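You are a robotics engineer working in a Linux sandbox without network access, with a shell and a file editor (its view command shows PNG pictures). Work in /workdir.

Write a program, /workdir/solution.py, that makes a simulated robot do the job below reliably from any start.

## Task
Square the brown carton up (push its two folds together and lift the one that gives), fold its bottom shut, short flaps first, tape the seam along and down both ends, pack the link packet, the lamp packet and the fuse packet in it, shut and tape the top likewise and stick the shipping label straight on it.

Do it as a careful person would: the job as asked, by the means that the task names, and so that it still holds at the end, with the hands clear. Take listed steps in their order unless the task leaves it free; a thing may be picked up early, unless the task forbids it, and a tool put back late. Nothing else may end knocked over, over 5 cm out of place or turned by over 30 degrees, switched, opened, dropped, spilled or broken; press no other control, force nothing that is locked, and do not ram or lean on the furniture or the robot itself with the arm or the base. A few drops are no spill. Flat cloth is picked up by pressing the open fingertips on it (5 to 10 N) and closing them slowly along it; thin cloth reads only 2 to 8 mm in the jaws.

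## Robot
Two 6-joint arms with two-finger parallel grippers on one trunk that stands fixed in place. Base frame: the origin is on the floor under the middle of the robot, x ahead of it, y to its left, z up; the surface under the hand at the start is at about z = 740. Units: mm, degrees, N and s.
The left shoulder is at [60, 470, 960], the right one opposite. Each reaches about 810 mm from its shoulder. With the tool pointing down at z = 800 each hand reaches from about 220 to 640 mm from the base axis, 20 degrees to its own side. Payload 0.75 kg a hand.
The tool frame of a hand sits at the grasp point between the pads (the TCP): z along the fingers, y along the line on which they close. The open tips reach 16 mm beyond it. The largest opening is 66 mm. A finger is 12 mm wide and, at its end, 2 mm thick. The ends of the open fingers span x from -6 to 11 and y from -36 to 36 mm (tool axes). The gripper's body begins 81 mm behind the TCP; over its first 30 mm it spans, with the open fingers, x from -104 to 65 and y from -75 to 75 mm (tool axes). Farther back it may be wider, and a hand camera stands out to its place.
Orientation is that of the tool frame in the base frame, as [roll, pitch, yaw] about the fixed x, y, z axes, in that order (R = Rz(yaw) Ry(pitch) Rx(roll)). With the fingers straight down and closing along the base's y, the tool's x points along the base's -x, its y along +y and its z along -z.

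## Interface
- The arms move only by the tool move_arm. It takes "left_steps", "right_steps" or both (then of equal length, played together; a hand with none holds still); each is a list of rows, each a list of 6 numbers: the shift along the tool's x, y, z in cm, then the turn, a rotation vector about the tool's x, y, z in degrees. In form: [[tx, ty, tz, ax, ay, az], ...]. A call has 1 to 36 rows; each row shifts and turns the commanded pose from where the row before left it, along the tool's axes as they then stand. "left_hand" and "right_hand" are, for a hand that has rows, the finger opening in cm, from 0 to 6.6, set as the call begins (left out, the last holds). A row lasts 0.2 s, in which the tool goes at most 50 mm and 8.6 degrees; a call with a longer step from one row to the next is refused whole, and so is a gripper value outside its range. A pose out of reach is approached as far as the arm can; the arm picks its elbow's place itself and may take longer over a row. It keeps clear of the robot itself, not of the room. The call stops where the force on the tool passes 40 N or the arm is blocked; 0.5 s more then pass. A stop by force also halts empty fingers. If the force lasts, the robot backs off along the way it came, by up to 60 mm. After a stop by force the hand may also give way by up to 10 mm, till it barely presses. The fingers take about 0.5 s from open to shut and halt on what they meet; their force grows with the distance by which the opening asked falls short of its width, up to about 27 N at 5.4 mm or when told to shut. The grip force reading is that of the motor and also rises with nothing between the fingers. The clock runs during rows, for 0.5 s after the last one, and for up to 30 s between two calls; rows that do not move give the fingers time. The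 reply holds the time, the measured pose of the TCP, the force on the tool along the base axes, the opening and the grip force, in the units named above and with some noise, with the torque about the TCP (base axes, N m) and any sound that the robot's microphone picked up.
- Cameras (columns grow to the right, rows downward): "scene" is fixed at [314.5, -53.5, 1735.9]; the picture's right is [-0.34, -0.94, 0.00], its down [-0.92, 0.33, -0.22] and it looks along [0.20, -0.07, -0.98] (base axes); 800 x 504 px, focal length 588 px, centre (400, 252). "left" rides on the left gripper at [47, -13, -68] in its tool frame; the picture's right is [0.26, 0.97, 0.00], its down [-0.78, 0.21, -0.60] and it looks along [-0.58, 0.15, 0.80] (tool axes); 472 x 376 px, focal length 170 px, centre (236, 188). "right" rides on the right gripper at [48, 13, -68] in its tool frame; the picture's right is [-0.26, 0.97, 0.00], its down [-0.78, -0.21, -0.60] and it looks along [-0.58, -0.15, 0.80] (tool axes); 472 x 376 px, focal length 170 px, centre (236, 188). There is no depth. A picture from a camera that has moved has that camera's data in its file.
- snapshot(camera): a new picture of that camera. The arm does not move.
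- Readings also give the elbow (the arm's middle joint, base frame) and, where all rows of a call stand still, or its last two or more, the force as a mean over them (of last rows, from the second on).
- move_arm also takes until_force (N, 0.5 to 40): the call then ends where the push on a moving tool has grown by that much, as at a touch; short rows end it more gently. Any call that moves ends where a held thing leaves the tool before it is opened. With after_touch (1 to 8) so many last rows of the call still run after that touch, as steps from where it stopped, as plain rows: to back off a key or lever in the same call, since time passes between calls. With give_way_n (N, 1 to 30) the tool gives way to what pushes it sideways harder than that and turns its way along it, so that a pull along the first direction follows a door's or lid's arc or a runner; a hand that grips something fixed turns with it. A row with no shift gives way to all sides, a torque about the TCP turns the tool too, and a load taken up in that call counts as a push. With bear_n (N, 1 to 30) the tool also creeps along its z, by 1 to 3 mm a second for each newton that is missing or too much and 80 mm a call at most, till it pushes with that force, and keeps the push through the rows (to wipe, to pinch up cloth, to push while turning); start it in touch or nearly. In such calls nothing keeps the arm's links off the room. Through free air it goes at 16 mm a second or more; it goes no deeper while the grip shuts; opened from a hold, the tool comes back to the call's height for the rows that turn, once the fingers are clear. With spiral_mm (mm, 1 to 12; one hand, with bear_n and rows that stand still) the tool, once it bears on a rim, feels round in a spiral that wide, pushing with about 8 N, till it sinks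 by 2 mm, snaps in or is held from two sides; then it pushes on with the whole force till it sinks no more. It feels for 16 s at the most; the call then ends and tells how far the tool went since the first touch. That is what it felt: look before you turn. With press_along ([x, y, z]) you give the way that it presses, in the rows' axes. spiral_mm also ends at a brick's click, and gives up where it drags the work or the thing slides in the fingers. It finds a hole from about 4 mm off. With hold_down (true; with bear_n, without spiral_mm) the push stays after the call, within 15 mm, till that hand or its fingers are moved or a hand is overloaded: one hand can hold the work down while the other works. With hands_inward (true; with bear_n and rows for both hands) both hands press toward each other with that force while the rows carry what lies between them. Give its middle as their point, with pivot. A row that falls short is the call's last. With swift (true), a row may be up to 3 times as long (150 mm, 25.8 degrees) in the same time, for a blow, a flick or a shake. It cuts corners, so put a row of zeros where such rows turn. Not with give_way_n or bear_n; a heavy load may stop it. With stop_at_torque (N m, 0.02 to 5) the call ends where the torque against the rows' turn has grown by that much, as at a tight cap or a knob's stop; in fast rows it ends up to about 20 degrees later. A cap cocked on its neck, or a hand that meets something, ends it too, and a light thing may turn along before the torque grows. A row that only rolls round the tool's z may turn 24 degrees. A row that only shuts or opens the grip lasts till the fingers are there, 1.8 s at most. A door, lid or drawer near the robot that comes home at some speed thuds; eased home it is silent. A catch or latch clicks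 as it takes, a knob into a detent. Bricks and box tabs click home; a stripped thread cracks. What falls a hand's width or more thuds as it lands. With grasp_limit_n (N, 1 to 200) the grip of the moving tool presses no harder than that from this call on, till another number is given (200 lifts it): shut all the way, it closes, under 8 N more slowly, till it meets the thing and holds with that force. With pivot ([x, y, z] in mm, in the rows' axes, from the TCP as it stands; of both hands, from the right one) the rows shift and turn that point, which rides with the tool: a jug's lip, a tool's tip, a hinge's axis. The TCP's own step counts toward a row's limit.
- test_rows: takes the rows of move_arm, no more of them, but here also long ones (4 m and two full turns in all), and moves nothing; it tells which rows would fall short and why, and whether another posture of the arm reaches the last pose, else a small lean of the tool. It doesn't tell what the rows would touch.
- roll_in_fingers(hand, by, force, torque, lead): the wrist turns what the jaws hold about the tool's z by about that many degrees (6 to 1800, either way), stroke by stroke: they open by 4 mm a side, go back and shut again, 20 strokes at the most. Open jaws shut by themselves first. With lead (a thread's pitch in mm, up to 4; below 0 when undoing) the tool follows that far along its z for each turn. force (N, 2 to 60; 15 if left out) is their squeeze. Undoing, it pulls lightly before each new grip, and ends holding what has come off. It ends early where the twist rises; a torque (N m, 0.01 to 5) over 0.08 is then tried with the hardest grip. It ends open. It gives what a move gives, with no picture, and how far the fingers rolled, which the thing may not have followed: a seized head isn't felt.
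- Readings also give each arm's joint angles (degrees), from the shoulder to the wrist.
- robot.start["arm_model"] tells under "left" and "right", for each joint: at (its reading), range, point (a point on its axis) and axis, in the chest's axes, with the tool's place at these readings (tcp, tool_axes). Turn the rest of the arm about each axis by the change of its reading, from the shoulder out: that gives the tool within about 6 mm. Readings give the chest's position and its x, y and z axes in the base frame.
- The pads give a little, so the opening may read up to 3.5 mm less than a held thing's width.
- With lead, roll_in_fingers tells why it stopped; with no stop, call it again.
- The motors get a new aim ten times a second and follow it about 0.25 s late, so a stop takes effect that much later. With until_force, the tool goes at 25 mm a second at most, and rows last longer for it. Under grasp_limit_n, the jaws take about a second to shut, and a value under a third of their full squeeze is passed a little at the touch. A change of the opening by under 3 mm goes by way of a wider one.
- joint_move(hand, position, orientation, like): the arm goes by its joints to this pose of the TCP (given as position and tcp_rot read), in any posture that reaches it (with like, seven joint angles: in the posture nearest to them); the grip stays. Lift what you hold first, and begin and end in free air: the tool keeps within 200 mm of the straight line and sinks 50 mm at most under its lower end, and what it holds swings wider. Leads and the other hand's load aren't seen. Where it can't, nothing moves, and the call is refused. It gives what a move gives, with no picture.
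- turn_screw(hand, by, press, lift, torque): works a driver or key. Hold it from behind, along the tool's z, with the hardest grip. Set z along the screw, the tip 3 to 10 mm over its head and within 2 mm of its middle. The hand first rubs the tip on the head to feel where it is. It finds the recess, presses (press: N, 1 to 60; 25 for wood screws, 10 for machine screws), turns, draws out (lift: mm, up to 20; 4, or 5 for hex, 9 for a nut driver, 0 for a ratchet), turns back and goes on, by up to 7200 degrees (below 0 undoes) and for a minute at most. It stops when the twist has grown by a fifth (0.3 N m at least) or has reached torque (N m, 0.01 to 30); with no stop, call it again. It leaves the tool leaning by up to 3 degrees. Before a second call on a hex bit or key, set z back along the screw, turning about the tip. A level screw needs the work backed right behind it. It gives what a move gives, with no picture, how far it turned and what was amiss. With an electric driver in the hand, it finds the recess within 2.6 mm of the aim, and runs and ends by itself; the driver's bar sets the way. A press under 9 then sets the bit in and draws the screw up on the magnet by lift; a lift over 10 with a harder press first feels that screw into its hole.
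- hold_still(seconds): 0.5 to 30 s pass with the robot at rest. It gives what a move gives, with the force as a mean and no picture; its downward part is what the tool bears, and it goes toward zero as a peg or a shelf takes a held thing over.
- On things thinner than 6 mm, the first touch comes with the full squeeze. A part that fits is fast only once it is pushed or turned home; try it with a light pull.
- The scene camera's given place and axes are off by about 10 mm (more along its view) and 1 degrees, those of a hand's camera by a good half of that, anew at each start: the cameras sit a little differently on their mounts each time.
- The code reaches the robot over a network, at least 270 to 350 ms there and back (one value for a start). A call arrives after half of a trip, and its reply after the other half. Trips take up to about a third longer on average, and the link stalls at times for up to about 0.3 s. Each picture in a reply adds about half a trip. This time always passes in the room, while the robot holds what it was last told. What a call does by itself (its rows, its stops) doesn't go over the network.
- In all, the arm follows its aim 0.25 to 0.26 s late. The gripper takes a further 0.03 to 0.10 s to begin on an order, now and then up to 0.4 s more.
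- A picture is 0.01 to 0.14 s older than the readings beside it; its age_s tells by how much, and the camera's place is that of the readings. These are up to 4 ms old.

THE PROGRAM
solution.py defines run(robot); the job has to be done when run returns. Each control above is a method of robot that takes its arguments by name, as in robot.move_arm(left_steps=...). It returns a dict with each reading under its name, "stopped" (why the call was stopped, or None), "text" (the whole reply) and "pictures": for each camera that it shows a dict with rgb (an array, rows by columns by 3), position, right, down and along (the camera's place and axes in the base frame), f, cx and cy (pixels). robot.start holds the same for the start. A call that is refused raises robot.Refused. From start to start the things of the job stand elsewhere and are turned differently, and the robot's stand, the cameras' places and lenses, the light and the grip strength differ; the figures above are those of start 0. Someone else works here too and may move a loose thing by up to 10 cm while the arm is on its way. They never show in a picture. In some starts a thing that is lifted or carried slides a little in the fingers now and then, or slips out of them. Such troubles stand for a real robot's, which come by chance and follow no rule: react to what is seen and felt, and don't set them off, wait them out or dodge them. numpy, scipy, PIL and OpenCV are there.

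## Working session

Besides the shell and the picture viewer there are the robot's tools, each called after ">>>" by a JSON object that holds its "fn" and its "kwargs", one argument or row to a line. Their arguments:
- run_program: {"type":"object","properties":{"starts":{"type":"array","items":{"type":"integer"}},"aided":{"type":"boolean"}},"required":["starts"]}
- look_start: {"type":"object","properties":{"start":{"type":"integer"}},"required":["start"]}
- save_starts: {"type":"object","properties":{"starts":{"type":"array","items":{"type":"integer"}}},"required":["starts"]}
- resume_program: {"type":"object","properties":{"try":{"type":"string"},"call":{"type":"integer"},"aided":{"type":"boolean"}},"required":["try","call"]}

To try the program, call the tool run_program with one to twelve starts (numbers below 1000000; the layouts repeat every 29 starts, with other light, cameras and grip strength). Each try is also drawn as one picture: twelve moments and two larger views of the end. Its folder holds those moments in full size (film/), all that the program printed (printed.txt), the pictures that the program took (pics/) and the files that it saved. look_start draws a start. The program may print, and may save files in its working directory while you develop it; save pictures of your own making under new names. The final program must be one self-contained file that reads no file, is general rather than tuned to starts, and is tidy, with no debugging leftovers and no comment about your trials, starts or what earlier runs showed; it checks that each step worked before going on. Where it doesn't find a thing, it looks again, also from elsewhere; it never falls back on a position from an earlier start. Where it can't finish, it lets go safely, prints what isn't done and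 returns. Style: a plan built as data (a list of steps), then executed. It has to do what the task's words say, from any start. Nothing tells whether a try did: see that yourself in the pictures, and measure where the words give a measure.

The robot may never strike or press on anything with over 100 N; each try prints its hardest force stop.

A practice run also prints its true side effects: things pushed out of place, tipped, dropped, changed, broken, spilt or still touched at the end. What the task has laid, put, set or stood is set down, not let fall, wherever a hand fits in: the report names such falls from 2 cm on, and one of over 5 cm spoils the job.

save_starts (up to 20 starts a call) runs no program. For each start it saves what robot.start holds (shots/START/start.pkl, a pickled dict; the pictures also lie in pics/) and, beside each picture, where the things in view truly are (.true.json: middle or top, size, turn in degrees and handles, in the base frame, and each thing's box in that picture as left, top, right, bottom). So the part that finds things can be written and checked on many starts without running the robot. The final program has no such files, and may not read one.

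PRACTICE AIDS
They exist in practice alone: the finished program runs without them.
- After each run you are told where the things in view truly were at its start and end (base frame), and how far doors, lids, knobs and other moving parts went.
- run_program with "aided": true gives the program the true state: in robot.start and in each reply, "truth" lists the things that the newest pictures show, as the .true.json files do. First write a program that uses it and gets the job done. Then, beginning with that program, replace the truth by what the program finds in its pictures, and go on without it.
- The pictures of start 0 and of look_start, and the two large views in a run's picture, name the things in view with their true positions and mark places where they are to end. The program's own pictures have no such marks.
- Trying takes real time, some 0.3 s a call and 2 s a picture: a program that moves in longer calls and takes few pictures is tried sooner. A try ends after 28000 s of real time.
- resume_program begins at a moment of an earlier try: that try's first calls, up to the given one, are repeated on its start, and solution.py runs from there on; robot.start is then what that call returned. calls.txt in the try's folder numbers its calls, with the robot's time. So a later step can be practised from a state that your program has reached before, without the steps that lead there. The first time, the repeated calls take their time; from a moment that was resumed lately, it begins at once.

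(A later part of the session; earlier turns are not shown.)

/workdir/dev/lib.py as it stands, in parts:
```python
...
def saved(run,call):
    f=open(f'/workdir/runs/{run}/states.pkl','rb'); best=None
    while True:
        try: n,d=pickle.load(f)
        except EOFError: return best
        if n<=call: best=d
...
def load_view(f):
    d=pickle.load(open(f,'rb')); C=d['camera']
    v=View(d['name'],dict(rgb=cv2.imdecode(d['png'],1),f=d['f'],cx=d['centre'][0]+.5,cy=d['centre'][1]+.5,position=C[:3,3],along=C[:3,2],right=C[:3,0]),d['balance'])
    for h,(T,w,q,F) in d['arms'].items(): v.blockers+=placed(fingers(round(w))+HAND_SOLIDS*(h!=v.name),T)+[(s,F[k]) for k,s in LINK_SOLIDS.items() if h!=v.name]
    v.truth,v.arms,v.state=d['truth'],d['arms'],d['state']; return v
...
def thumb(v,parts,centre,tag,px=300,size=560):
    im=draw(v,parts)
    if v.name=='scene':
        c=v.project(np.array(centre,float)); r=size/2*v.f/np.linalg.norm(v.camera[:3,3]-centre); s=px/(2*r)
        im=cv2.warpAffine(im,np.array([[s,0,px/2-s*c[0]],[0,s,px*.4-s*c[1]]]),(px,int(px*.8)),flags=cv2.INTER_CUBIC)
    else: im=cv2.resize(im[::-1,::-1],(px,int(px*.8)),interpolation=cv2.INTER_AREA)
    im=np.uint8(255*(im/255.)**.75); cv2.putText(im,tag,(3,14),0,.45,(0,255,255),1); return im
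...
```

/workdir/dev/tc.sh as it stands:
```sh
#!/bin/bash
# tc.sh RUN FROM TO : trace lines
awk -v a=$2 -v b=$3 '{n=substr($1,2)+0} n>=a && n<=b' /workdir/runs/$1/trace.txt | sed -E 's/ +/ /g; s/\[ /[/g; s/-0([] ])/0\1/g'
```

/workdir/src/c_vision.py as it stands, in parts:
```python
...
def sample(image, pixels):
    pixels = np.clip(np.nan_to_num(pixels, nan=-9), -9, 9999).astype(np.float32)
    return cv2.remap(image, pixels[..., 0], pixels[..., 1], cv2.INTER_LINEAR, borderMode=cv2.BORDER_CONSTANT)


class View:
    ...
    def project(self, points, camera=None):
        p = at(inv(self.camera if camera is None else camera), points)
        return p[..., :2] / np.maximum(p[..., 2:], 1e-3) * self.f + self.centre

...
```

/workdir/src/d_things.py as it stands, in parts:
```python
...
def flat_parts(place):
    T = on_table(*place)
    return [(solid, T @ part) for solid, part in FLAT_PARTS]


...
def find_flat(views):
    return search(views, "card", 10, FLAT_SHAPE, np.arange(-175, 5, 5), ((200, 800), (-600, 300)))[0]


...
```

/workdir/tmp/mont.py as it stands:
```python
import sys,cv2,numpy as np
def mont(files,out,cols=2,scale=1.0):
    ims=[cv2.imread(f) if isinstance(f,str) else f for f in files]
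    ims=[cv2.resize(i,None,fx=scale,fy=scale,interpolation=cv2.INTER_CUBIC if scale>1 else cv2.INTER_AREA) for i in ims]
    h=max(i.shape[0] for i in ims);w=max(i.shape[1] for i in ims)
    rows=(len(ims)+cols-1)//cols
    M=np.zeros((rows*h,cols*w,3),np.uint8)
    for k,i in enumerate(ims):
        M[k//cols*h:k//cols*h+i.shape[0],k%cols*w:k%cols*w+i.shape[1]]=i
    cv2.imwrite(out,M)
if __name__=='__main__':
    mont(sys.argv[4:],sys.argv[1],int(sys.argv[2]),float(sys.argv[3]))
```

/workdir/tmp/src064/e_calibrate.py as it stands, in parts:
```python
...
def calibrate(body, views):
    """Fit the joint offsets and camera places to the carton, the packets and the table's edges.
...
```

```bash
cd /workdir && cat src/e_calibrate.py src/i_flaps.py
```

```text
# ---------------------------------------------------------------- calibration

ARM_SPREAD = np.array([1.2, 0.5, 0.5, 3, 2, 3, 4, 4, 2, 0.3, 0.3, 0.7, 0.7, 1.0, 0.3, 0.3, 0.3])
SCENE_SPREAD = np.array([8, 8, 20, 0.8, 0.8, 0.8])
FINGERS_SEEN = np.array([0, 15, 80.0])      # about where a hand camera sees its own fingers


def mount_from_fingers(arm, views):
    """Where a hand's camera sits, from the outline of its own open fingers."""
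    light = np.mean([np.minimum(view.rgb.max(2), 140) for view in views], 0).astype(np.float32)
    view = View(arm.name, {"rgb": views[0].rgb, "f": views[0].f, "cx": views[0].centre[0] + 0.5,
                           "cy": views[0].centre[1] + 0.5, "position": arm.given_mount[:3, 3],
                           "along": arm.given_mount[:3, 2], "right": arm.given_mount[:3, 0]})
    _, points, _, normal = view.outline([(finger_end(arm.opening, side), np.eye(4)) for side in (1, -1)], 1.5)
    points, normal = points[points[:, 2] > -19], normal[points[:, 2] > -19]
    shift = np.zeros(3)
    for step, count, width in ((1.5, 12, 4.0), (0.5, 5, 2.0), (0.15, 5, 1.0)):
        span = step * np.arange(-count, count + 1)
        shifts = shift + np.array(list(itertools.product(span, span, 2 * span)))
        seen = at(inv(arm.given_mount), points)[None] - shifts[:, None]
        pixels = seen[..., :2] / seen[..., 2:] * view.f + view.centre
        contrast = sample(light, pixels + width * normal) - sample(light, pixels - width * normal)
        shift = shifts[(contrast * view.holds(pixels, 5)).sum(1).argmax()]
    return arm.given_mount @ pose(shift)


def calibrate(body, views):
    """Fit the joint offsets and camera places to the carton, the packets and the table's edges.

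    Gives the places found and, for each view, the share of the carton's outline that agrees.
    """
    mounts = {name: mount_from_fingers(arm, [v for v in views if v.name == name])
              for name, arm in body.arms.items()}
    things = {"carton": (flat_parts, find_flat(views), "card", "table", 8)}
    for name in PACKETS:
        things[name] = (functools.partial(parts_of, name), find_packet(views, name)[1], name, "table", 8)
    corner = search(views, "table", 0, [oblong((0, 400), (-800, 0))], np.arange(-12, 13, 2),
                    ((100, 700), (-560, 560)), "grey")[0]
    things["table"] = (lambda p: [(TABLE_SOLID, on_table(*p))], corner, "table", "grey", 25)

    def unpack(x):
        for k, (name, arm) in enumerate(body.arms.items()):
            v = x[17 * k:17 * k + 17] * ARM_SPREAD
            arm.offset = v[:6]
            arm.base = pose(v[6:9]) @ about(arm.shoulder, (v[9], v[10], 0))
            arm.mount = mounts[name] @ pose(v[11:14]) @ about(FINGERS_SEEN, v[14:17])
        shift = x[34:40] * SCENE_SPREAD
        for view in views:
            arm = body.arms.get(view.name)
            view.camera = arm.place(view.q) @ arm.mount if arm else view.given @ pose(shift[:3], spin(shift[3:]))
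        return {name: thing[1] + x[40 + 3 * k:43 + 3 * k] * (30, 30, 8)
                for k, (name, thing) in enumerate(things.items())}

    x = np.zeros(40 + 3 * len(things))
    for reach in (30, 24, 16, 10, 6, 4, 3):
        places = unpack(x)
        marks = {name: [view.marks(build(places[name]), inside, outside, reach, spacing) for view in views]
                 for name, (build, _, inside, outside, spacing) in things.items()}

        def residual(x, marks=marks):
            poses = {name: np.array([T for _, T in things[name][0](p)]) for name, p in unpack(x).items()}
            return np.concatenate([misses(view, poses[name], m)
                                   for name in things for view, m in zip(views, marks[name]) if len(m[0])])
        x = robust(residual, x, reach / 6, 3)
    places = unpack(x)
    poses = [T for _, T in flat_parts(places["carton"])]
    shares = [((abs(misses(view, poses, m)) < 1).sum() + 5) / (m[-1] + 5) for view, m in zip(views, marks["carton"])]
    return places, np.array(shares)


# ---------------------------------------------------------------- folding the flaps
# Places and poses here are in the rim's frame. A side is -1 for near or left, 1 for far or right.

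NEAR, FAR = -1, 1
HOLD = -25 * Z      # the left hand's push on the shut flaps
SPRUNG = 45.0       # a flap that has been shut springs back no farther than to this angle


def on_short(side, angle, r, off=0.0, y=0.0, slant=0.0):
    """The tool with its fingertips on a short flap that is folded by angle, r from its hinge."""
    tilt = np.interp(angle, (0, 90, 122), (50, 42, 35))
    toe = angle < 90 - tilt
    point = (side * LONG / 2, y, -4) + spin(-Y * side * angle) @ (side * (CARD + off), 0, r + 10 * toe)
    return tips_at(point, tilted(tilt, 90 + 90 * side + slant), TOE if toe else HEEL)


def on_long(side, x, angle, r, off=0.0):
    """A point on a long flap's outer face."""
    return (x, side * WIDE / 2, 0) + spin(X * side * angle) @ (0, side * (CARD + off), r)


def fork(short, near, off=0.0, out=0.0):
    """The left hand astride the near long flap, with its inner fingertip on the short flap."""
    return about(-Y * WIDE / 2, -X * near) @ shifted(on_short(-1, short, 36, off, -WIDE / 2 - 1), -out * X)


def on_far(angle, off=0.0):
    return tips_at(on_long(FAR, 15, angle, 60 - angle / 15, off), spin(X * (angle / 6 - 30)) @ tilted(42, 180), HEEL)


def on_near(slant, tilt, angle, r, off=0.0):
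    """The shut left fingers lie almost flat, so that reaching across the seam they hold both flaps."""
    return tips_at(on_long(NEAR, -25, angle, r, off + 2), tilted(tilt, slant, slant + 98))


class Folding(Squaring):
    """Shutting the upper end of the carton."""

    def flap_index(self, side):
        return FLAPS[self.upper_end].start + (0 if side == self.upper_end else 2)

    def flap(self, side):
        return self.carton[self.flap_index(side)]

    def bear(self, direction, force):
        return self.rim[:3, :3] @ direction * force

    def holding(self, angle, r, off=0.0):
        """The left hand on the near flap, as nearly square to the seam as it can reach, in the base frame."""
        tilt, farthest = (67, 82) if r > 40 else (48 - 5 * self.upper_end, r)
        slant = next((slant for slant in range(78, 48, -1) if self.left.postures(
            shifted(self.rim @ on_near(slant, tilt, 90, farthest), (5, -8, 0)))), 48)
        return self.rim @ on_near(slant, tilt, angle, r, off)

    def hold_flaps(self, r):
        """Set the left fingers down on the shut flaps, r from the near hinge, and bear on them."""
        self.settle("left")
        self.move(left=self.holding(90, r, -2), push={"left": -8 * Z}, speed=30, rest=2)
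        self.left.way_out = [self.holding(90, r, 55)]
        if (at(self.left.aimed, TIP) - at(self.left.now, TIP))[2] > 9:
            raise Trouble("the left fingers have missed the flaps")
        self.left.anchor()
        self.move(push={"left": HOLD})
        self.make_up("left")

    def let_flaps_spring(self):
        """Take the upper long flaps to be as far open as they may be: from above, half shut looks like shut."""
        self.carton[FLAPS[self.upper_end]][::2] = np.minimum(self.carton[FLAPS[self.upper_end]][::2], SPRUNG)

    def fold_shorts(self):
        """Fold both short flaps in beyond square, so that they stay nearly shut."""
        self.let_flaps_spring()
        if self.flap(FAR) > 30:
            return
        angles = (0, 0, 10, 20, 30, 40, 50, 60, 75, 90, 105, 122)
        slant = {"left": np.interp(self.carton[0], (385, 425), (0, 22)), "right": 0}
        ways = {name: [self.rim @ on_short(side, a, 33, 20 * (k == 0), 0, slant[name]) for k, a in enumerate(angles)]
                for name, side in SIDE.items()}
        self.reach(**ways, left_hand=2.8, right_hand=2.8)
        self.settle(*HANDS)
        self.move(**ways, speed=50, rest=2, push={
            name: [self.bear(spin(-Y * side * a) @ X, -side * np.interp(a, (0, 20, 50, 90), (0, 9, 9, 6))) for a in angles]
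            for name, side in SIDE.items()})
        if max(gap(arm.now, arm.aimed)[0] for arm in self.arms.values()) > 18:
            raise Trouble("a short flap does not fold")
        self.creased.add(self.upper_end)
        self.move(**{name: [self.rim @ on_short(side, a, 33, 10 * (a < 60)) for a in (90, 70, 55)]
                     for name, side in SIDE.items()}, push={name: 0 * Z for name in HANDS}, speed=60)
        self.carton[FLAPS[self.upper_end]][1::2] = 80

    def catch_shorts(self, onward):
        """Hold the short flaps down and tip the near long flap over them; the right hand is then to go onward."""
        near = self.flap(NEAR)
        self.reach(left=self.rim @ [fork(55, near, 10, 55), fork(91, near), fork(89, 42)],
                   right=self.rim @ [on_short(1, 55, 45, 10, 25), *onward], left_hand=2.8, right_hand=0)
        self.locate("left", flaps=3)
        near = self.flap(NEAR)
        self.move(left=self.rim @ fork(55, near, 10, 45), right=self.rim @ on_short(1, 55, 45, 10, 25))
        self.settle(*HANDS)
        self.left.way_out = self.rim @ [fork(55, near, 10, 55)]
        self.move(left=self.rim @ fork(55, near, 10), speed=70)
        self.move(left=self.rim @ [fork(a, near) for a in (70, 91)],
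                  right=self.rim @ [on_short(1, a, 45, 0, 25) for a in (70, 97)],
                  push={name: -2 * Z for name in HANDS}, speed=40, rest=1)
        self.move(left=self.rim @ fork(89, near), left_hand=0, grasp_limit_n=200, rest=3)
        self.left.way_out = self.rim @ [fork(89, 25, *away) @ pose(-9 * Y) for away in ((0, 0), (14, 3), (16, 58))]
        self.move(left=self.rim @ fork(89, 42), turn=20, rest=1)
        self.carton[self.flap_index(NEAR)] = 18
        self.move(right=shifted(self.right.aimed, 100 * Z), push={"right": 0 * Z})

    def fold_far(self):
        """Fold the far long flap and hold it. If it already lies over the short ones, they need no catching."""
        forked, far = self.flap(FAR) <= 30, self.flap(FAR)
        way = [shifted(on_far(far, 15), 45 * Z), on_far(far, 10), on_far(90)]
        if forked:
            self.catch_shorts([shifted(way[0], 8 * Y), *way])
        else:
            self.reach(right=self.rim @ way, right_hand=0)
        self.move(right=self.rim @ way[:2])
        self.settle("right")
        yielded = 0 * Z
        for angles in np.split(np.linspace(far, 90, 9), 3):
            pushes = np.array([self.bear(spin(X * max(a - 10, 25)) @ Y, -9 * (a != far)) if forked else (far - a) / 5 * Z
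                               for a in angles])
            self.move(right=[shifted(self.rim @ on_far(a), yielded) for a in angles], speed=25,
                      push={"right": pushes, "left": (pushes * (-0.75, -0.75, 0) - 3 * Z) * forked})
            yielded = (at(self.left.now, TIP) - at(self.left.aimed, TIP)) * (1, 1, 0) * forked
            if np.linalg.norm(yielded) > 22:
                raise Trouble("the carton gives way to the push on its far flap")
        self.move(push={"right": -20 * Z}, rest=1)
        if at(inv(self.rim) @ self.right.now, HEEL)[2] > 17:
            raise Trouble("the far flap does not fold")
        self.carton[self.flap_index(FAR)] = 90
        if forked:
            self.move(left=self.rim @ fork(89, 25), push={"left": 0 * Z})
            self.move(left=self.left.way_out[0], left_hand=2.2, rest=1)
            self.move(left=self.left.way_out[1], speed=50)
            self.move(left=self.left.way_out[2], speed=50)
            if gap(self.left.now, self.left.aimed)[0] > 12:
                raise Trouble("the left fingers hang on the carton")
            self.left.way_out = []

    def fold_near(self):
        """Fold the near long flap, and end with the left fingers holding both down."""
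        def near():
            return min(self.flap(NEAR), SPRUNG)

        def hover():
            return [shifted(self.holding(near(), 55, 30), 25 * Z), self.holding(near(), 55, 10), self.holding(90, 82),
                    self.holding(90, 20)]

        self.reach(left=hover(), left_hand=0)
        self.locate("left", flaps=8)
        self.reach(left=hover())
        self.move(left=hover()[1])
        self.settle("left")
        angles = np.linspace(near(), 90, 7)
        self.move(left=[self.holding(a, 55) for a in angles], speed=50, rest=1,
                  push={"left": [self.bear(spin(-X * a) @ Y, 7 * (a != angles[0])) for a in angles]})
        self.move(left=[self.holding(90, 55, 14), self.holding(90, 82, 16)], push={"left": 0 * Z}, speed=50, rest=1)
        self.hold_flaps(82)
        self.move(push={"right": 0 * Z})
        self.move(right=self.rim @ [on_far(90, 30), tips_at((150, 0, 90), tilted(25, 180))], right_hand=6.6)
        self.carton[FLAPS[self.upper_end]] = 90
        self.locate("right", flaps=12)
        if min(self.flap(NEAR), self.flap(FAR)) < 72:
            raise Trouble("the long flaps are not held down")
        self.carton[FLAPS[self.upper_end]] = 90
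```

```bash
cd /workdir && cat src/c_vision.py; ls runs/068_start192/pics | head -40; cat tmp/t_v.py; sed -n 80,200p dev/lib.py
```

```text
# ---------------------------------------------------------------- seeing

# Colours as (log red/green, log blue/green), less those of the blue table: pale end, deep end, spread.
COLOURS = {"table": ((0.0, 0.0), (-0.01, 0.01), 0.15), "grey": ((0.2, -0.21), (0.21, -0.22), 0.12),
           "card": ((0.38, -0.49), (0.43, -0.57), 0.145), "tape": ((0.52, -0.78), (0.66, -1.25), 0.125),
           "fuse": ((0.65, -0.7), (0.77, -0.9), 0.13), "lamp": ((0.35, -1.0), (0.39, -2.0), 0.17),
           "link": ((0.58, 0.13), (0.9, 0.45), 0.22), "red": ((0.85, -0.22), (1.7, -0.42), 0.22)}


def camera_pose(picture):
    return pose(picture["position"], aim(picture["along"], x=np.array(picture["right"])))


def sample(image, pixels):
    pixels = np.clip(np.nan_to_num(pixels, nan=-9), -9, 9999).astype(np.float32)
    return cv2.remap(image, pixels[..., 0], pixels[..., 1], cv2.INTER_LINEAR, borderMode=cv2.BORDER_CONSTANT)


class View:
    """A picture, its camera, and what colour each pixel has."""

    def __init__(self, name, picture, balance=None):
        self.name = name
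        self.rgb = picture["rgb"].astype(np.float32)
        self.f, self.centre = picture["f"], np.array([picture["cx"], picture["cy"]]) - 0.5
        self.size = np.array(self.rgb.shape[1::-1])
        self.given = self.camera = camera_pose(picture)
        self.q, self.blockers, self.maps = None, [], {}
        log = np.log(cv2.GaussianBlur(self.rgb, (0, 0), 0.7) + 4)
        tone = np.dstack([log[..., 0] - log[..., 1], log[..., 2] - log[..., 1], log.max(2)])
        self.balance = np.array([-0.16, 0.15, 4.65]) if balance is None else balance
        for spread in (0.16, 0.08, 0.05):
            blue = (np.linalg.norm(tone[..., :2] - self.balance[:2], axis=2) < spread) & (tone[..., 2] > 3.9)
            if blue.sum() > 3000:
                self.balance = np.median(tone[blue], 0)
        self.tone = (tone - self.balance).astype(np.float32)

    def shows(self, kinds):
        """For each pixel, from 0 to 1, how much it looks like any of the kinds named."""
        if kinds not in self.maps:
            light = self.tone[..., 2]
            if " " in kinds:
                value = np.max([self.shows(kind) for kind in kinds.split()], 0)
            elif kinds == "white":
                value = self.shows("grey") * np.clip((light - 0.1) / 0.15, 0, 1)
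            elif kinds == "dark":
                value = np.clip((-light - 0.35) / 0.2, 0, 1) * (1 - self.shows("card tape link"))
            else:
                pale, deep, spread = map(np.float32, COLOURS[kinds])
                colour, run = self.tone[..., :2] - pale, deep - pale
                off = np.linalg.norm(colour - np.clip(colour @ run / (run @ run), 0, 1)[..., None] * run, axis=2)
                value = np.clip(2.5 - 2 * off / spread, 0, 1) * np.clip((light + 1.7) / 0.3, 0, 1)
            self.maps[kinds] = value.astype(np.float32)
        return self.maps[kinds]

    def project(self, points, camera=None):
        p = at(inv(self.camera if camera is None else camera), points)
        return p[..., :2] / np.maximum(p[..., 2:], 1e-3) * self.f + self.centre

    def rays(self, pixels):
        flat = np.column_stack([(pixels - self.centre) / self.f, np.ones(len(pixels))])
        return unit(flat) @ self.camera[:3, :3].T

    def holds(self, pixels, margin=3):
        return ((pixels > margin) & (pixels < self.size - 1 - margin)).all(-1)

    def cover(self, parts, scale=1):
        """The pixels that the parts cover, in a picture so many times smaller."""
        mask, back = np.zeros(self.size[::-1] // scale, np.uint8), inv(self.camera)
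        for solid, T in parts:
            points = at(back @ T, solid.points)
            if points[:, 2].min() < 15:
                points = at(back @ T, solid.skin)
                points = points[points[:, 2] > 15]
            if len(points) > 2:
                pixels = (points[:, :2] / points[:, 2:] * self.f + self.centre + 0.5) / scale - 0.5
                cv2.fillConvexPoly(mask, cv2.convexHull(np.int32(pixels * 16)), 1, shift=4)
        return mask

    def votes(self, kinds, against):
        """For each pixel, from -1 to 1, how it speaks for the kinds; 0 where an arm is in the way."""
        if "free" not in self.maps:
            self.maps["free"] = 1 - np.float32(self.cover(self.blockers))
        return (self.shows(kinds) - (self.shows(against) if against else 1 - self.shows(kinds))) * self.maps["free"]

    def outline(self, parts, spacing=5.0):
        """Points on the outline of the parts: part index, place on it, pixel and outward normal."""
        eye, rows = self.camera[:3, 3], [np.zeros((0, 13))]
        for i, (solid, T) in enumerate(parts):
            for a, b in solid.outline(at(inv(T), eye)):
                n = max(1, int(np.linalg.norm(b - a) / spacing))
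                local = a + (b - a) * ((np.arange(n) + 0.5) / n)[:, None]
                inner = local + 0.01 * (solid.points.mean(0) - local)
                rows.append(np.column_stack([np.full(n, i), local, at(T, local),
                                             at(T, local + unit(b - a)), at(T, inner)]))
        rows = np.vstack(rows)
        rows = rows[self.holds(self.project(rows[:, 4:7]))]
        pixel, onward, inner = (self.project(rows[:, k:k + 3]) for k in (4, 7, 10))
        normal = unit(onward - pixel)[:, ::-1] * (1, -1)
        normal *= -np.sign(((inner - pixel) * normal).sum(1))[:, None]
        clear = np.ones(len(rows), bool)
        for out in (0.3, 3.0):
            clear &= np.isinf(cast(parts, eye, self.rays(pixel + out * normal)))
        if self.blockers:
            away = np.linalg.norm(rows[:, 4:7] - eye, axis=1)
            for out in (-4.0, 4.0):
                clear &= cast(self.blockers, eye, self.rays(pixel + out * normal)) > away
        return rows[clear, 0].astype(int), rows[clear, 1:4], pixel[clear], normal[clear]

    def marks(self, parts, inside, outside, reach, spacing=5.0):
        """Where the outline is really seen, within reach pixels: like outline, with the share found."""
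        index, local, pixel, normal = self.outline(parts, spacing)
        if not len(index):
            return index, local, pixel, normal, 0
        along = np.arange(-reach - 4, reach + 4.1, 0.5)
        line = pixel[:, None] + along[None, :, None] * normal[:, None]
        own = sample(self.shows(inside), line)
        other = sample(self.shows(outside) if outside else 1 - self.shows(inside), line)
        k = np.arange(8, len(along) - 8)
        step = np.mean([other[:, k + j] - other[:, k - j] for j in range(1, 7)], 0)
        score = np.minimum(step, np.max([own[:, k - j] for j in range(3, 9)], 0)) - 0.15 * abs(along[k]) / reach
        shift, found = along[k[score.argmax(1)]], score.max(1) > 0.45
        for _ in range(2):
            across = shift[:, None] + np.arange(-2.5, 2.6, 0.5)
            strip = sample(self.rgb, pixel[:, None] + across[..., None] * normal[:, None])
            if inside != "white":
                strip = strip - strip.mean(2, keepdims=True)
            change = strip[:, -1:] - strip[:, :1]
            share = ((strip - strip[:, :1]) * change).sum(2) / ((change ** 2).sum(2) + 1e-3)
            shift = shift + np.clip(2.75 - 0.5 * share.sum(1), -1, 1)
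        seen = pixel + shift[:, None] * normal
        found &= self.holds(seen)
        return index[found], local[found], seen[found], normal[found], len(found)


def misses(view, poses, marks, camera=None):
    """Pixels by which the marked outline points miss where they were seen."""
    index, local, seen, normal, _ = marks
    T = np.asarray(poses)[index]
    points = np.einsum("nij,nj->ni", T[:, :3, :3], local) + T[:, :3, 3]
    return ((view.project(points, camera) - seen) * normal).sum(1)


def robust(residual, x, scale, rounds=4):
    """Gauss-Newton steps on pixel misses that heed outliers little; x is in units of its spread."""
    for _ in range(rounds):
        miss = residual(x)
        J = np.column_stack([(residual(x + 1e-3 * e) - miss) * 1e3 for e in np.eye(len(x))])
        weight = 0.15 / scale ** 2 / (1 + (miss / scale) ** 2)
        x = x - np.linalg.solve(J.T @ (J * weight[:, None]) + np.eye(len(x)), J.T @ (weight * miss) + x)
    return x


def fit(views, build, guess, spread, inside, outside="table", reaches=(8, 5, 3)):
    """Fit a model's numbers to its outline; gives the share of the outline that agrees, and them."""
    guess, spread = np.asarray(guess, float), np.asarray(spread, float)
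    x = np.zeros(len(guess))
    for reach in reaches:
        marks = [view.marks(build(guess + x * spread), inside, outside, reach) for view in views]

        def residual(x, marks=marks):
            poses = [T for _, T in build(guess + x * spread)]
            return np.concatenate([misses(view, poses, m) for view, m in zip(views, marks)])
        x = robust(residual, x, reach / 4, 3)
    return (abs(residual(x)) < 1.5).sum() / max(40, sum(m[-1] for m in marks)), guess + x * spread


def best_fit(views, build, guesses, *how):
    return max((fit(views, build, guess, *how) for guess in guesses), key=lambda found: found[0])


def climb(score, guess, spread):
    """The numbers near a guess that score best."""
    guess, spread = np.asarray(guess, float), np.asarray(spread, float)
    x, best = np.zeros(len(guess)), score(guess)
    for step in (1.0, 1.0, 0.5, 0.5, 0.25, 0.25, 0.12, 0.12):
        for move in np.eye(len(x))[spread > 0] * step:
            for way in (move, -move):
                while (tried := score(guess + (x + way) * spread) - 0.002 * abs(x + way).sum()) > best:
                    x, best = x + way, tried
    return guess + x * spread


def align(views, build, guess, spread, inside, outside):
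    """Bring a model's numbers near their true values by what it covers in the pictures."""
    votes = [cv2.resize(view.votes(inside, outside), view.size // 2, interpolation=cv2.INTER_AREA)
             / (view.cover(build(guess), 2).sum() + 200.0) for view in views]

    def score(numbers):
        parts = build(numbers)
        return sum(vote[view.cover(parts, 2) > 0].sum() for view, vote in zip(views, votes))

    return climb(score, guess, spread)


def search(views, kinds, height, shape, yaws, area, against="table"):
    """Places and turns on the table at which a flat shape, given as polygons, fits a colour: the best first."""
    cell = 4.0
    xs, ys = np.arange(*area[0], cell), np.arange(*area[1], cell)
    grid = np.stack(np.broadcast_arrays(xs[None, :], ys[:, None], TABLE + height), -1)
    votes = np.array([sample(view.votes(kinds, against), view.project(grid)) for view in views])
    evidence = (votes.sum(0) / np.maximum(abs(votes).sum(0), 1)).astype(np.float32)
    half = int(max(np.linalg.norm(p, axis=1).max() for p in shape) / cell) + 5
    scores = []
    for yaw in yaws:
        stamp = np.zeros((2 * half + 1, 2 * half + 1), np.float32)
        for polygon in shape:
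            cv2.fillPoly(stamp, [np.int32((polygon @ spin(Z * yaw)[:2, :2].T / cell + half) * 16)], 1, shift=4)
        rim = cv2.dilate(stamp, np.ones((7, 7))) - stamp
        scores.append(cv2.filter2D(evidence, -1, 0.6 * stamp / stamp.sum() - 0.4 * rim / rim.sum(),
                                   borderType=cv2.BORDER_CONSTANT))
    scores, found = np.array(scores), []
    for _ in range(3):
        turn, row, column = np.unravel_index(scores.argmax(), scores.shape)
        found.append(np.array([xs[column], ys[row], yaws[turn]]))
        scores[:, np.linalg.norm(grid - grid[row, column], axis=2) < 70] = -1
    return found


def oblong(xs, ys):
    return np.array([(xs[0], ys[0]), (xs[1], ys[0]), (xs[1], ys[1]), (xs[0], ys[1])], float)


000_left.json
000_left.png
000_right.json
000_right.png
000_scene.json
000_scene.png
005_scene.json
005_scene.png
006_left.json
006_left.png
007_right.json
007_right.png
010_left.json
010_left.png
012_left.json
012_left.png
015_left.json
015_left.png
018_left.json
018_left.png
021_left.json
021_left.png
023_left.json
023_left.png
027_right.json
027_right.png
030_right.json
030_right.png
033_right.json
033_right.png
036_right.json
036_right.png
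039_right.json
039_right.png
041_right.json
041_right.png
051_scene.json
051_scene.png
052_left.json
052_left.png
import sys; sys.path.insert(0,'/workdir/dev')
from lib import *
run=sys.argv[1]; ims=[]
for n in sys.argv[2:]:
    f=glob.glob(f'/workdir/runs/{run}/v{int(n):03d}_*.pkl')[0]; v=load_view(f)
    im=draw(v); 
    if v.name!='scene': im=im[::-1,::-1].copy()
    im=cv2.resize(im,(int(im.shape[1]*400/im.shape[0]),400)); cv2.putText(im,f'{n} {v.name}',(3,14),0,.5,(0,255,255),1); ims.append(im)
    print(n,[(k.split()[0],t['centre'],t['yaw'],t.get('tilt')) for k,t in v.truth.items() if 'packet' in k])
cv2.imwrite('/workdir/tmp/m.png',np.hstack(ims))
START=int(os.getcwd().split('start')[-1].split('_')[0]) if 'start' in os.getcwd() else -1
def tg(b):
    t=b.robot.truth.get('red tape gun')
    if not t: return 'no gun'
    I=inv(b.right.now); c=at(I,t['centre']); h=at(I,t['handles'][0]) if 'handles' in t else c*0; d=c-h
    return f"gun tilt {t['tilt']} in tool: c {c} h {h} swing {np.degrees(np.arctan2(d[0],d[2])):.1f} pry {np.degrees(np.arctan2(d[1],np.hypot(d[0],d[2]))):.1f} low {t['foot_top_z'][0]}"
def true_roller(b):
    """roller frame in the tool: z=u, y=v, x=-w"""
    t=b.robot.truth['red tape gun']; I=inv(b.right.now); c=at(I,t['centre']); d=c-at(I,t['handles'][0])
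    R=spin(Y*np.degrees(np.arctan2(d[0],d[2]))); return pose(c+R@[0,-51,143],R)
def s2(b,h,P=None):
    a=b.arms[h]; P=TIP if P is None else P[:3,3]; return f"{h[0]} {at(a.now,P).round()} e{(at(a.now,P)-at(a.aimed,P)).round()} F{a.force.round()}".replace('.','')
DRY=False
_take=Body.take
def _logged(b,r):
    o=_take(b,r); keep(b)
    with open('joints.txt','a') as f:
        for h,a in b.arms.items():
            J=a.jacobian(a.q); tau=-(np.degrees(J[:3].T@a.force)/1000+J[3:].T@np.array(r[h+'_moment']))
            f.write(' '.join(f'{v:.3f}' for v in np.r_[h=='right',a.q,a.refine(a.told,a.refine(a.told,a.goal))-a.q,tau,a.sag(a.q)])+'\n')
    return o
Body.take=_logged
_look=Bench.look
def _kept(b,name):
    v=_look(b,name)
    pickle.dump(dict(name=name,png=cv2.imencode('.png',np.uint8(v.rgb))[1],f=v.f,centre=v.centre,camera=v.camera,balance=v.balance,
        arms={h:(a.now,a.opening,a.q,[a.base@F for F in a.frames(a.q+a.offset)]) for h,a in b.arms.items()},truth=b.robot.truth,state=getattr(b,'carton',None)),open(f'v{b.robot.n:03d}_{name}.pkl','wb'))
    return v
Bench.look=_kept
def load_view(f):
    d=pickle.load(open(f,'rb')); C=d['camera']
    v=View(d['name'],dict(rgb=cv2.imdecode(d['png'],1),f=d['f'],cx=d['centre'][0]+.5,cy=d['centre'][1]+.5,position=C[:3,3],along=C[:3,2],right=C[:3,0]),d['balance'])
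    for h,(T,w,q,F) in d['arms'].items(): v.blockers+=placed(fingers(round(w))+HAND_SOLIDS*(h!=v.name),T)+[(s,F[k]) for k,s in LINK_SOLIDS.items() if h!=v.name]
    v.truth,v.arms,v.state=d['truth'],d['arms'],d['state']; return v
def true_skew(T):
    for n,f in (('left wall',lambda a:a),('right wall',lambda a:a),('back wall',lambda a:180-a)):
        if n in T: return f(T[n]['now'])
    return 90.
SIDES=('front','right','back','left')
def true_state(T,guess):
    s=np.array(guess,float); s[SKEW]=true_skew(T) if any(n+' wall' in T for n in SIDES) else s[SKEW]
    names=['brown carton']+[n+' wall' for n in SIDES[1:]]+[f'{n} {e} flap' for e in ('bottom','top') for n in SIDES]
    for i,n in enumerate(names[4:]):
        if n in T: s[5+i]=T[n]['now']
    def res(x):
        t=s.copy(); t[:4]=x[:4]; M,parts=carton_model(t)
        r=[at(P,S.points.mean(0))+Z*x[4]-T[n]['centre'] for n,(S,P) in zip(names,parts) if n in T]
        if 'inside' in T: r.append(at(parts[0][1],[100,-42,70])+Z*x[4]-T['inside']['top'])
        return np.r_[np.ravel(r),.002*(x[:4]-s[:4])]
    o=least_squares(res,np.r_[s[:4],0]); s[:4]=o.x[:4]; true_state.extra=(round(o.x[4],1),round(abs(o.fun).max(),1)); return s
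def see(b,tag='',name='scene'):
    v=shot(b,name,tag=str(tag))
    if not DRY: b.carton=true_state(b.robot.truth,b.carton); print(tag,'|',b.carton[:5],b.carton[5:].round().astype(int),*true_state.extra)
    return carton_model(b.carton)[0]
def heard(b): return ' '.join(l for l in b.robot.last.get('text','').split('\n') if l.startswith('heard'))

def thumb(v,parts,centre,tag,px=300,size=560):
    im=draw(v,parts)
    if v.name=='scene':
        c=v.project(np.array(centre,float)); r=size/2*v.f/np.linalg.norm(v.camera[:3,3]-centre); s=px/(2*r)
        im=cv2.warpAffine(im,np.array([[s,0,px/2-s*c[0]],[0,s,px*.4-s*c[1]]]),(px,int(px*.8)),flags=cv2.INTER_CUBIC)
    else: im=cv2.resize(im[::-1,::-1],(px,int(px*.8)),interpolation=cv2.INTER_AREA)
    im=np.uint8(255*(im/255.)**.75); cv2.putText(im,tag,(3,14),0,.45,(0,255,255),1); return im
def _hook(cls,name,after):
    f=getattr(cls,name)
    def g(b,*a,**k):
        r=f(b,*a,**k)
        if not DRY:
            try: after(b,r,*a,**k)
            except Exception as e: print('hook',name,repr(e))
        return r
    setattr(cls,name,g)
_best=best_fit
def best_fit(*a,**k):
    r=_best(*a,**k); SH.append(round(float(r[0]),2)); return r
SH=[]
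def who(skip=('g','after','_located','_found','locate','find','_trace','play','move','stay','swing','reach','grip','_logged','take')):
    f=sys._getframe(1)
    while f.f_code.co_name in skip: f=f.f_back
    return f'{f.f_code.co_name}:{f.f_lineno}'
def _located(b,r,*a,**k):
    o=f'[{b.robot.n}] loc {who()} {b.carton[:5].round()} {SH[-1]}'
    if b.robot.truth:
        t=true_state(b.robot.truth,b.carton); e=b.carton-t; E=FLAPS[b.upper_end]; o+=f' err {e[:5]} fl {t[E].round()} {b.carton[E][::2].round()}'
        if abs(true_state.extra[0])>2 or true_state.extra[1]>3: o+=f' !{true_state.extra[0]},{true_state.extra[1]}'
    print(o)
def _found(b,r,*names,**k):
    o=f'[{b.robot.n}] find'
    for n in names:
        t=[t for m,t in b.robot.truth.items() if m in(n+' packet','red tape '+n,'shipping '+n)]
        o+=f' {n}{b.places[n].round()}'
        if t:
            e=b.places[n][:3]-np.r_[t[0]['centre'][:2],t[0]['yaw']+90*(n=='label')]; e[2]=wrap(e[2],180)
            if abs(e).max()>2.5: o+=f'E{e.round()}'
    print(o,SH[-len(names):])
def _trace(b,r,*a,**k):
    with open('trace.txt','a') as f: f.write(f"[{b.robot.n}] {who()} "+' '.join(s2(b,h,pose(b.arms[h].spot))+f' w{b.arms[h].opening:.0f}' for h in a[0])+' '+str(b.robot.last.get('heard') or '')+'\n')
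_hook(Bench,'locate',_located); _hook(Bench,'find',_found); _hook(Body,'play',_trace)
def _named(f):
    def g(b,*a):
        if not DRY: keep(b)
        print(f'DO {f.__name__} {" ".join(map(str,a))} call {b.robot.n} t {b.robot.last["time_s"]:.0f}')
        try: f(b,*a)
        except Exception:
            import traceback; print('  at',[f'{f.name}:{f.lineno}' for f in traceback.extract_tb(sys.exc_info()[2]) if f.name!='g'][:4],b.robot.n); raise
    return g
def steps(b,first=0,last=None,skip=0,tries=None,upto=None):
    for i,step in list(enumerate(PLAN))[first:last]:
        if not DRY: keep(b)
        print(f'STEP {i} {step.what} call {b.robot.n} t {b.robot.last["time_s"]:.0f}')
        acts=[(_named(f),*a) for f,*a in step.actions][skip if i==first else 0:upto]
        if not attempt(b,step._replace(actions=acts,tries=tries or step.tries)): print('FAILED'); return False
    if not DRY: keep(b)
    print(f'END call {b.robot.n} t {b.robot.last["time_s"]:.0f}'); return True
def _gun(b,r,*a):
    o=f'[{b.robot.n}] gun {who()} roller {b.roller[:3,3]} swing {spin_of(b.roller)[1]:.1f} w{b.right.opening}'
    if 'red tape gun' in b.robot.truth: o+=f" err {at(b.right.held[0][1],[0,0,29])-at(inv(b.right.now),b.robot.truth['red tape gun']['centre'])} true swing {tg(b).split('swing')[1][:5]}"
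    print(o)
def _label(b,r,*a):
    t=b.robot.truth.get('shipping label'); print(f'[{b.robot.n}] label',r,SH[-1],t and (at(inv(b.rim),t['centre']),wrap(t['yaw']-b.carton[2],90),t.get('tilt')))
_hook(Taping,'gauge_gun',_gun); _hook(Labelling,'gauge_label',_label)
```

```bash
cd /workdir && cat > tmp/t_192.py <<'E'
import sys; sys.path.insert(0,'/workdir/dev')
from lib import *
def survey_views(run,lo=0,hi=32):
    b=Job.__new__(Job); b.__dict__.update(saved(run,lo+1))
    V=[]
    for f in sorted(glob.glob(f'/workdir/runs/{run}/v*.pkl')):
        n=int(os.path.basename(f)[1:4])
        if lo<n and len(V)<15:
            v=load_view(f); v.blockers=[]
            if v.name!='scene': v.q=v.arms[v.name][2]
            V.append(v)
    return b,V
if __name__=='__main__':
    b,V=survey_views(sys.argv[1])
    print(find_flat(V))
    pl,sh=calibrate(b,V); print(pl,(sh*100).round())
    for v in V: print(v.name,v.balance*100)
    print([a.offset for a in b.arms.values()])
    mont([thumb(v,flat_parts(pl['carton']),(430,-170,740),f'{v.name} {s:.2f}',size=900) for v,s in zip(V,sh)],'/workdir/tmp/m.png',5)
E
python tmp/t_192.py 068_start192
```

```text
[ 456. -176.  -80.]
{'carton': array([ 452.1, -169.6,  -82.4]), 'link': array([464.9,  95.1, 102.1]), 'lamp': array([503.6, 213.4,  75.4]), 'fuse': array([378.7, 305.2, -90.4]), 'table': array([297.7, -83.8,  -0. ])} [98. 11. 51.  3.  4.  4.  4.  3.  3. 67. 69. 99. 82. 71. 76.]
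scene [-18.9  17.8 463.3]
left [-16.  15. 465.]
right [-17.4  17.1 487.4]
left [-16.  15. 465.]
left [-16.  15. 465.]
left [-16.  15. 465.]
left [-16.  15. 465.]
left [-16.  15. 465.]
left [-16.  15. 465.]
right [-16.6  16.7 473.9]
right [-17.3  17.  470.8]
right [-17.7  17.4 457.9]
right [-16.6  16.5 475.9]
right [-17.   16.6 450.1]
right [-15.8  16.1 474.3]
[array([0., 0., 0., 0., 0., 0.]), array([-0.5, -0.2,  0.4,  1.5, -1.1, -0.2])]
```

View /workdir/tmp/m.png

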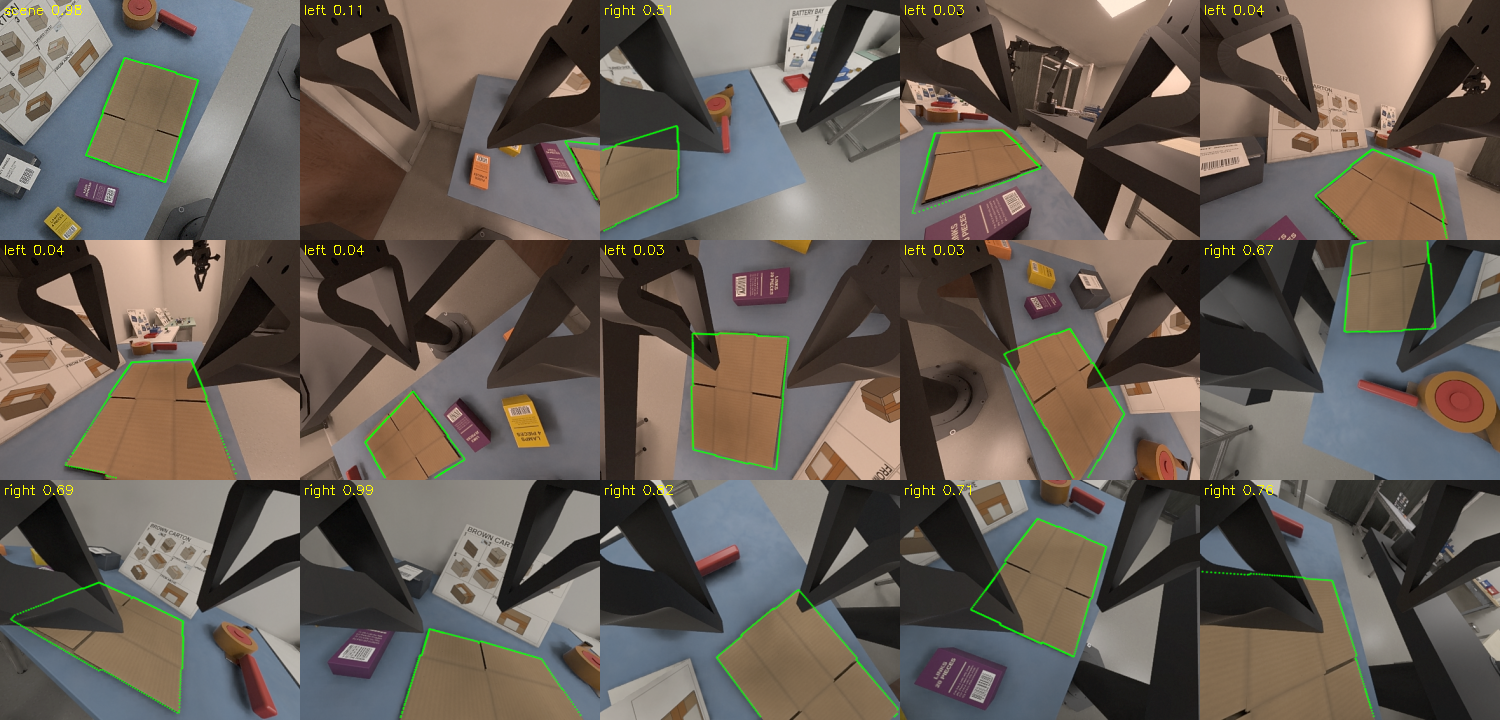

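```bash
cd /workdir && cat > tmp/t_bal.py <<'E'
import sys; sys.path.insert(0,'/workdir/dev')
from lib import *
def first_balance(v,tone):
    grid=np.stack(np.broadcast_arrays(*np.ogrid[320:640:6,-640:240:6],TABLE),-1).astype(float)
    seen=sample(tone,v.project(grid)).reshape(-1,3); seen=seen[seen[:,2]>3.9]
    blue=seen[:,1]-seen[:,0]
    return np.median(seen[blue>=np.percentile(blue,60)],0),len(seen)
R=[]
seen=set()
for d in sorted(glob.glob('/workdir/runs/06[0-9]_start*'))[::-1]:
    k=d.split('start')[-1]
    if k in seen or not os.path.exists(d+'/pics/000_scene.png'): continue
    seen.add(k)
    for n in ('scene','left','right'):
        fs=sorted(glob.glob(f'{d}/v0*_{n}.pkl'))
        if not fs: continue
        v=load_view(fs[0]); b,c=first_balance(v,np.float32(v.tone+v.balance)); R.append((k,n,*b,*(b-v.balance),c))
R.sort(key=lambda r:-np.hypot(r[2]+.16,r[3]-.15))
for r in R[:12]: print(r[0],r[1],np.round(np.array(r[2:8])*100),r[8])
A=np.array([r[2:] for r in R],float); print(len(R),np.percentile(A*([100]*6+[1]),[0,5,50,95,100],axis=0))
print([ (r[0],r[1],round(r[4],2)) for r in sorted(R,key=lambda r:r[4])[:6]])
for r in R:
    if r[0]=='206': print(r[0],r[1],np.round(np.array(r[2:8])*100),r[8])
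E
python tmp/t_bal.py; grep " loc " runs/068_start206/log.txt | cut -c1-80; ls runs/068_start206/v4[89]* runs/068_start206/v5[0-7]*; dev/tc.sh 068_start206 498 540 | cut -c1-170
```

```text
192 left [  3.   5. 465.  19. -10.  -0.] 1521
26 left [-28.  23. 497.  -1.   1.  -0.] 1729
182 scene [-26.  21. 478.   0.   0.   2.] 7731
38 right [-23.  21. 489.  -0.   0.  -4.] 4016
122 right [-24.  19. 483.  -0.   0.   1.] 3511
119 right [-12.   7. 471.  -0.   0.   2.] 3289
206 right [-24.  18. 506.  -0.   0.  -1.] 3807
119 scene [-10.  10. 463.   0.   0.   5.] 7755
185 left [ -9.  11. 467.  -1.   1.  -0.] 1970
118 scene [ -9.  13. 472.  -0.   0.   4.] 7794
28 right [ -9.  13. 472.  -0.   0.   1.] 3208
165 right [-23.  16. 483.  -0.   0.  -7.] 2853
177 [[ -27.6    5.   442.9   -1.2  -10.   -16.3  757. ]
 [ -20.4   12.   457.1   -1.     0.   -10.3 1149.4]
 [ -15.8   15.6  473.2   -0.2    0.3    1.4 3437. ]
 [ -10.8   19.3  492.9    0.3    0.7    6.5 7755.4]
 [   3.5   22.7  514.3   19.5    0.9   13.4 7841. ]]
[('26', 'scene', np.float32(4.43)), ('118', 'left', np.float32(4.43)), ('187', 'scene', np.float32(4.49)), ('28', 'left', np.float32(4.51)), ('189', 'scene', np.float32(4.52)), ('27', 'scene', np.float32(4.56))]
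206 right [-24.  18. 506.  -0.   0.  -1.] 3807
206 scene [-15.  14. 477.   0.   0.  13.] 7675
206 left [-16.  16. 488.   0.   0.   7.] 1221
[158] loc square:164 [ 532. -242. -103.    0.    2.] 0.99
[161] loc lay_straight:66 [ 532. -242. -103.    0.    2.] 0.98
[163] loc lay_straight:71 [ 532. -242. -103.    0.    2.] 0.99
[173] loc lay_straight:66 [ 389. -184.  -88.    0.    2.] 0.98
[177] loc brace:88 [ 389. -184.  -89.    0.    2.] 0.97
[190] loc square:168 [ 386. -151.  -89.    0.   65.] 0.84
[194] loc brace:88 [ 386. -151.  -89.    0.   65.] 0.83
[207] loc square:175 [ 382. -136.  -88.    0.   88.] 0.87
[210] loc stand:255 [ 382. -136.  -88.    0.   88.] 0.87
[218] loc carry:202 [ 382. -136.  -89.    0.   88.] 0.79
[229] loc carry:214 [ 426. -163.  -89.  -90.   88.] 0.73
[241] loc catch_shorts:96 [ 426. -162.  -88.  -90.   89.] 0.75
[264] loc fold_near:153 [ 426. -169.  -91.  -90.   89.] 0.86
[279] loc fold_near:165 [ 426. -171.  -91.  -90.   89.] 0.87
[305] loc hold_aside:226 [ 424. -170.  -91.  -90.   89.] 0.86
[332] loc check_tape:286 [ 424. -170.  -91.  -90.   89.] 0.74
[340] loc stand:255 [ 424. -169.  -91.  -90.   89.] 0.86
[348] loc carry:202 [ 424. -170.  -91.  -90.   88.] 0.66
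[358] loc carry:214 [ 440. -165.  -89.    0.   89.] 0.62
[362] loc carry:202 [ 442. -166.  -89.    0.   90.] 0.66
[373] loc carry:214 [ 437. -169.  -90.   90.   85.] 0.51
[381] loc carry:202 [ 437. -167.  -90.   90.   86.] 0.38
[392] loc carry:214 [403.  -8. -91.  90.  87.] 0.35
[399] loc stand:255 [402.  -3. -91.  90.  91.] 0.64
[413] loc pack:253 [403.  -5. -92.  90.  93.] 0.56
[416] loc pack:256 [403.  -0. -91.  90.  94.] 0.58
[427] loc stand:255 [403.   1. -91.  90.  94.] 0.55
[443] loc pack:253 [403.  -3. -92.  90.  96.] 0.58
[446] loc pack:256 [403.  -1. -92.  90.  93.] 0.59
[456] loc stand:255 [403.  -1. -92.  90.  93.] 0.56
[471] loc pack:253 [402.   0. -92.  90.  94.] 0.73
[474] loc pack:256 [403.  -1. -92.  90.  93.] 0.57
[484] loc stand:255 [403.  -0. -92.  90.  93.] 0.57
[488] loc carry:202 [403.  -6. -93.  90.  92.] 0.37
[498] loc carry:214 [ 424. -162.  -90.   90.   87.] 0.39
[506] loc catch_shorts:96 [ 422. -159.  -89.   90.   92.] 0.63
[534] loc fold_near:153 [ 302. -194.  -64.   90.   89.] 0.35
runs/068_start206/v480_scene.pkl
runs/068_start206/v481_left.pkl
runs/068_start206/v482_scene.pkl
runs/068_start206/v483_left.pkl
runs/068_start206/v484_right.pkl
runs/068_start206/v486_scene.pkl
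runs/068_start206/v487_left.pkl
runs/068_start206/v488_right.pkl
runs/068_start206/v496_scene.pkl
runs/068_start206/v497_left.pkl
runs/068_start206/v498_right.pkl
runs/068_start206/v505_scene.pkl
runs/068_start206/v506_left.pkl
runs/068_start206/v525_scene.pkl
runs/068_start206/v526_left.pkl
runs/068_start206/v530_scene.pkl
runs/068_start206/v531_left.pkl
runs/068_start206/v533_scene.pkl
runs/068_start206/v534_left.pkl
runs/068_start206/v541_scene.pkl
runs/068_start206/v542_left.pkl
runs/068_start206/v543_right.pkl
runs/068_start206/v545_scene.pkl
runs/068_start206/v546_left.pkl
runs/068_start206/v547_right.pkl
runs/068_start206/v549_scene.pkl
runs/068_start206/v550_left.pkl
runs/068_start206/v551_right.pkl
runs/068_start206/v553_scene.pkl
runs/068_start206/v554_left.pkl
runs/068_start206/v555_right.pkl
runs/068_start206/v562_scene.pkl
runs/068_start206/v563_left.pkl
runs/068_start206/v564_right.pkl
runs/068_start206/v566_scene.pkl
runs/068_start206/v567_left.pkl
runs/068_start206/v568_right.pkl
runs/068_start206/v570_scene.pkl
runs/068_start206/v571_left.pkl
runs/068_start206/v572_right.pkl
runs/068_start206/v574_scene.pkl
runs/068_start206/v575_left.pkl
runs/068_start206/v576_right.pkl
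[499] follow:333 l [422 -36 875] e[0 0 -4] F[6 -6 -4] w28 r [422 -288 877] e[-1 0 -2] F[1 1 3] w28 
[500] settle:459 l [424 -36 877] e[1 0 -2] F[8 -7 -4] w28 
[501] settle:459 r [423 -288 878] e[-1 0 -1] F[-5 0 0] w28 
[502] fold_shorts:81 l [424 -99 837] e[-1 -2 10] F[-9 10 6] w28 r [425 -229 829] e[2 -1 2] F[-1 2 6] w28 
[503] fold_shorts:87 l [424 -86 874] e[1 0 1] F[9 -10 -2] w28 r [422 -238 873] e[-1 1 0] F[6 3 -3] w28 
[504] follow:333 l [354 -35 877] e[1 -2 3] F[1 0 3] w28 r [448 -230 881] e[0 -1 1] F[-3 -1 1] w0 
[507] catch_shorts:98 l [349 -42 875] e[0 -1 0] F[-5 6 2] w28 r [447 -226 880] e[0 -1 0] F[-7 -1 1] w0 
[508] catch_shorts:101 l [349 -85 875] e[-1 1 1] F[-6 7 1] w28 
[509] catch_shorts:102 l [349 -101 846] e[-2 -1 1] F[-7 10 3] w28 r [448 -211 843] e[1 -2 2] F[-5 -2 4] w0 
[510] catch_shorts:105 l [350 -101 847] e[0 -1 0] F[3 -4 2] w2 
[511] catch_shorts:107 l [359 -100 854] e[6 0 7] F[-7 8 7] w3 
[512] catch_shorts:109 r [448 -211 939] e[0 -1 -1] F[0 0 -4] w0 
[513] fold_far:119 r [508 -170 905] e[1 -1 -1] F[3 0 2] w0 
[514] fold_far:125 l [352 -99 846] e[-1 1 -1] F[-3 -2 4] w4 r [484 -181 901] e[10 -12 0] F[22 -1 1] w0 
[515] fold_far:125 l [348 -100 846] e[-5 0 -1] F[-7 5 2] w4 r [470 -187 889] e[22 -19 8] F[20 -2 8] w0 
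[516] fold_far:125 l [336 -104 846] e[-17 -4 -1] F[-17 18 4] w4 r [458 -191 860] e[24 -22 10] F[15 -4 10] w0 
[517] fold_far:130 r [455 -194 846] e[21 -25 -5] F[10 -3 9] w0 
[518] fold_far:135 l [326 -109 846] e[-25 -9 -1] F[1 -3 0] w4 
[519] fold_far:136 l [330 -106 849] e[-13 -6 -2] F[6 -9 0] w22 
[520] fold_far:137 l [333 -105 858] e[-16 -8 -6] F[1 -4 -4] w22 
[521] fold_far:138 l [352 -39 864] e[2 3 -1] F[8 -8 -2] w22 
[522] follow:333 l [340 -198 1035] e[-4 -2 -9] F[-3 6 0] w2 
[524] follow:333 l [327 -150 963] e[-8 -15 31] F[6 -7 12] w4 
[527] follow:333 l [366 -172 1068] e[5 3 -5] F[3 -6 -4] w66 
[529] follow:333 l [319 190 994] e[4 0 0] F[6 -5 0] w66 
[532] follow:333 l [399 231 1001] e[1 -1 -2] F[-5 2 -2] w66 
[536] recover:18 l [400 231 1002] e[2 -1 -2] F[2 -2 0] w66 
[537] withdraw:469 l [400 231 1002] e[2 -1 -2] F[4 -3 1] w66 r [434 -170 850] e[0 0 0] F[2 1 -3] w0 
[538] withdraw:478 l [399 237 1091] e[1 0 -2] F[-5 3 -4] w66 
[539] withdraw:478 r [439 -190 929] e[0 0 -2] F[0 1 -5] w0 
[540] follow:333 l [324 381 1005] e[-1 1 1] F[5 -2 2] w66 r [324 -559 1005] e[-1 1 1] F[7 -2 0] w0 
```

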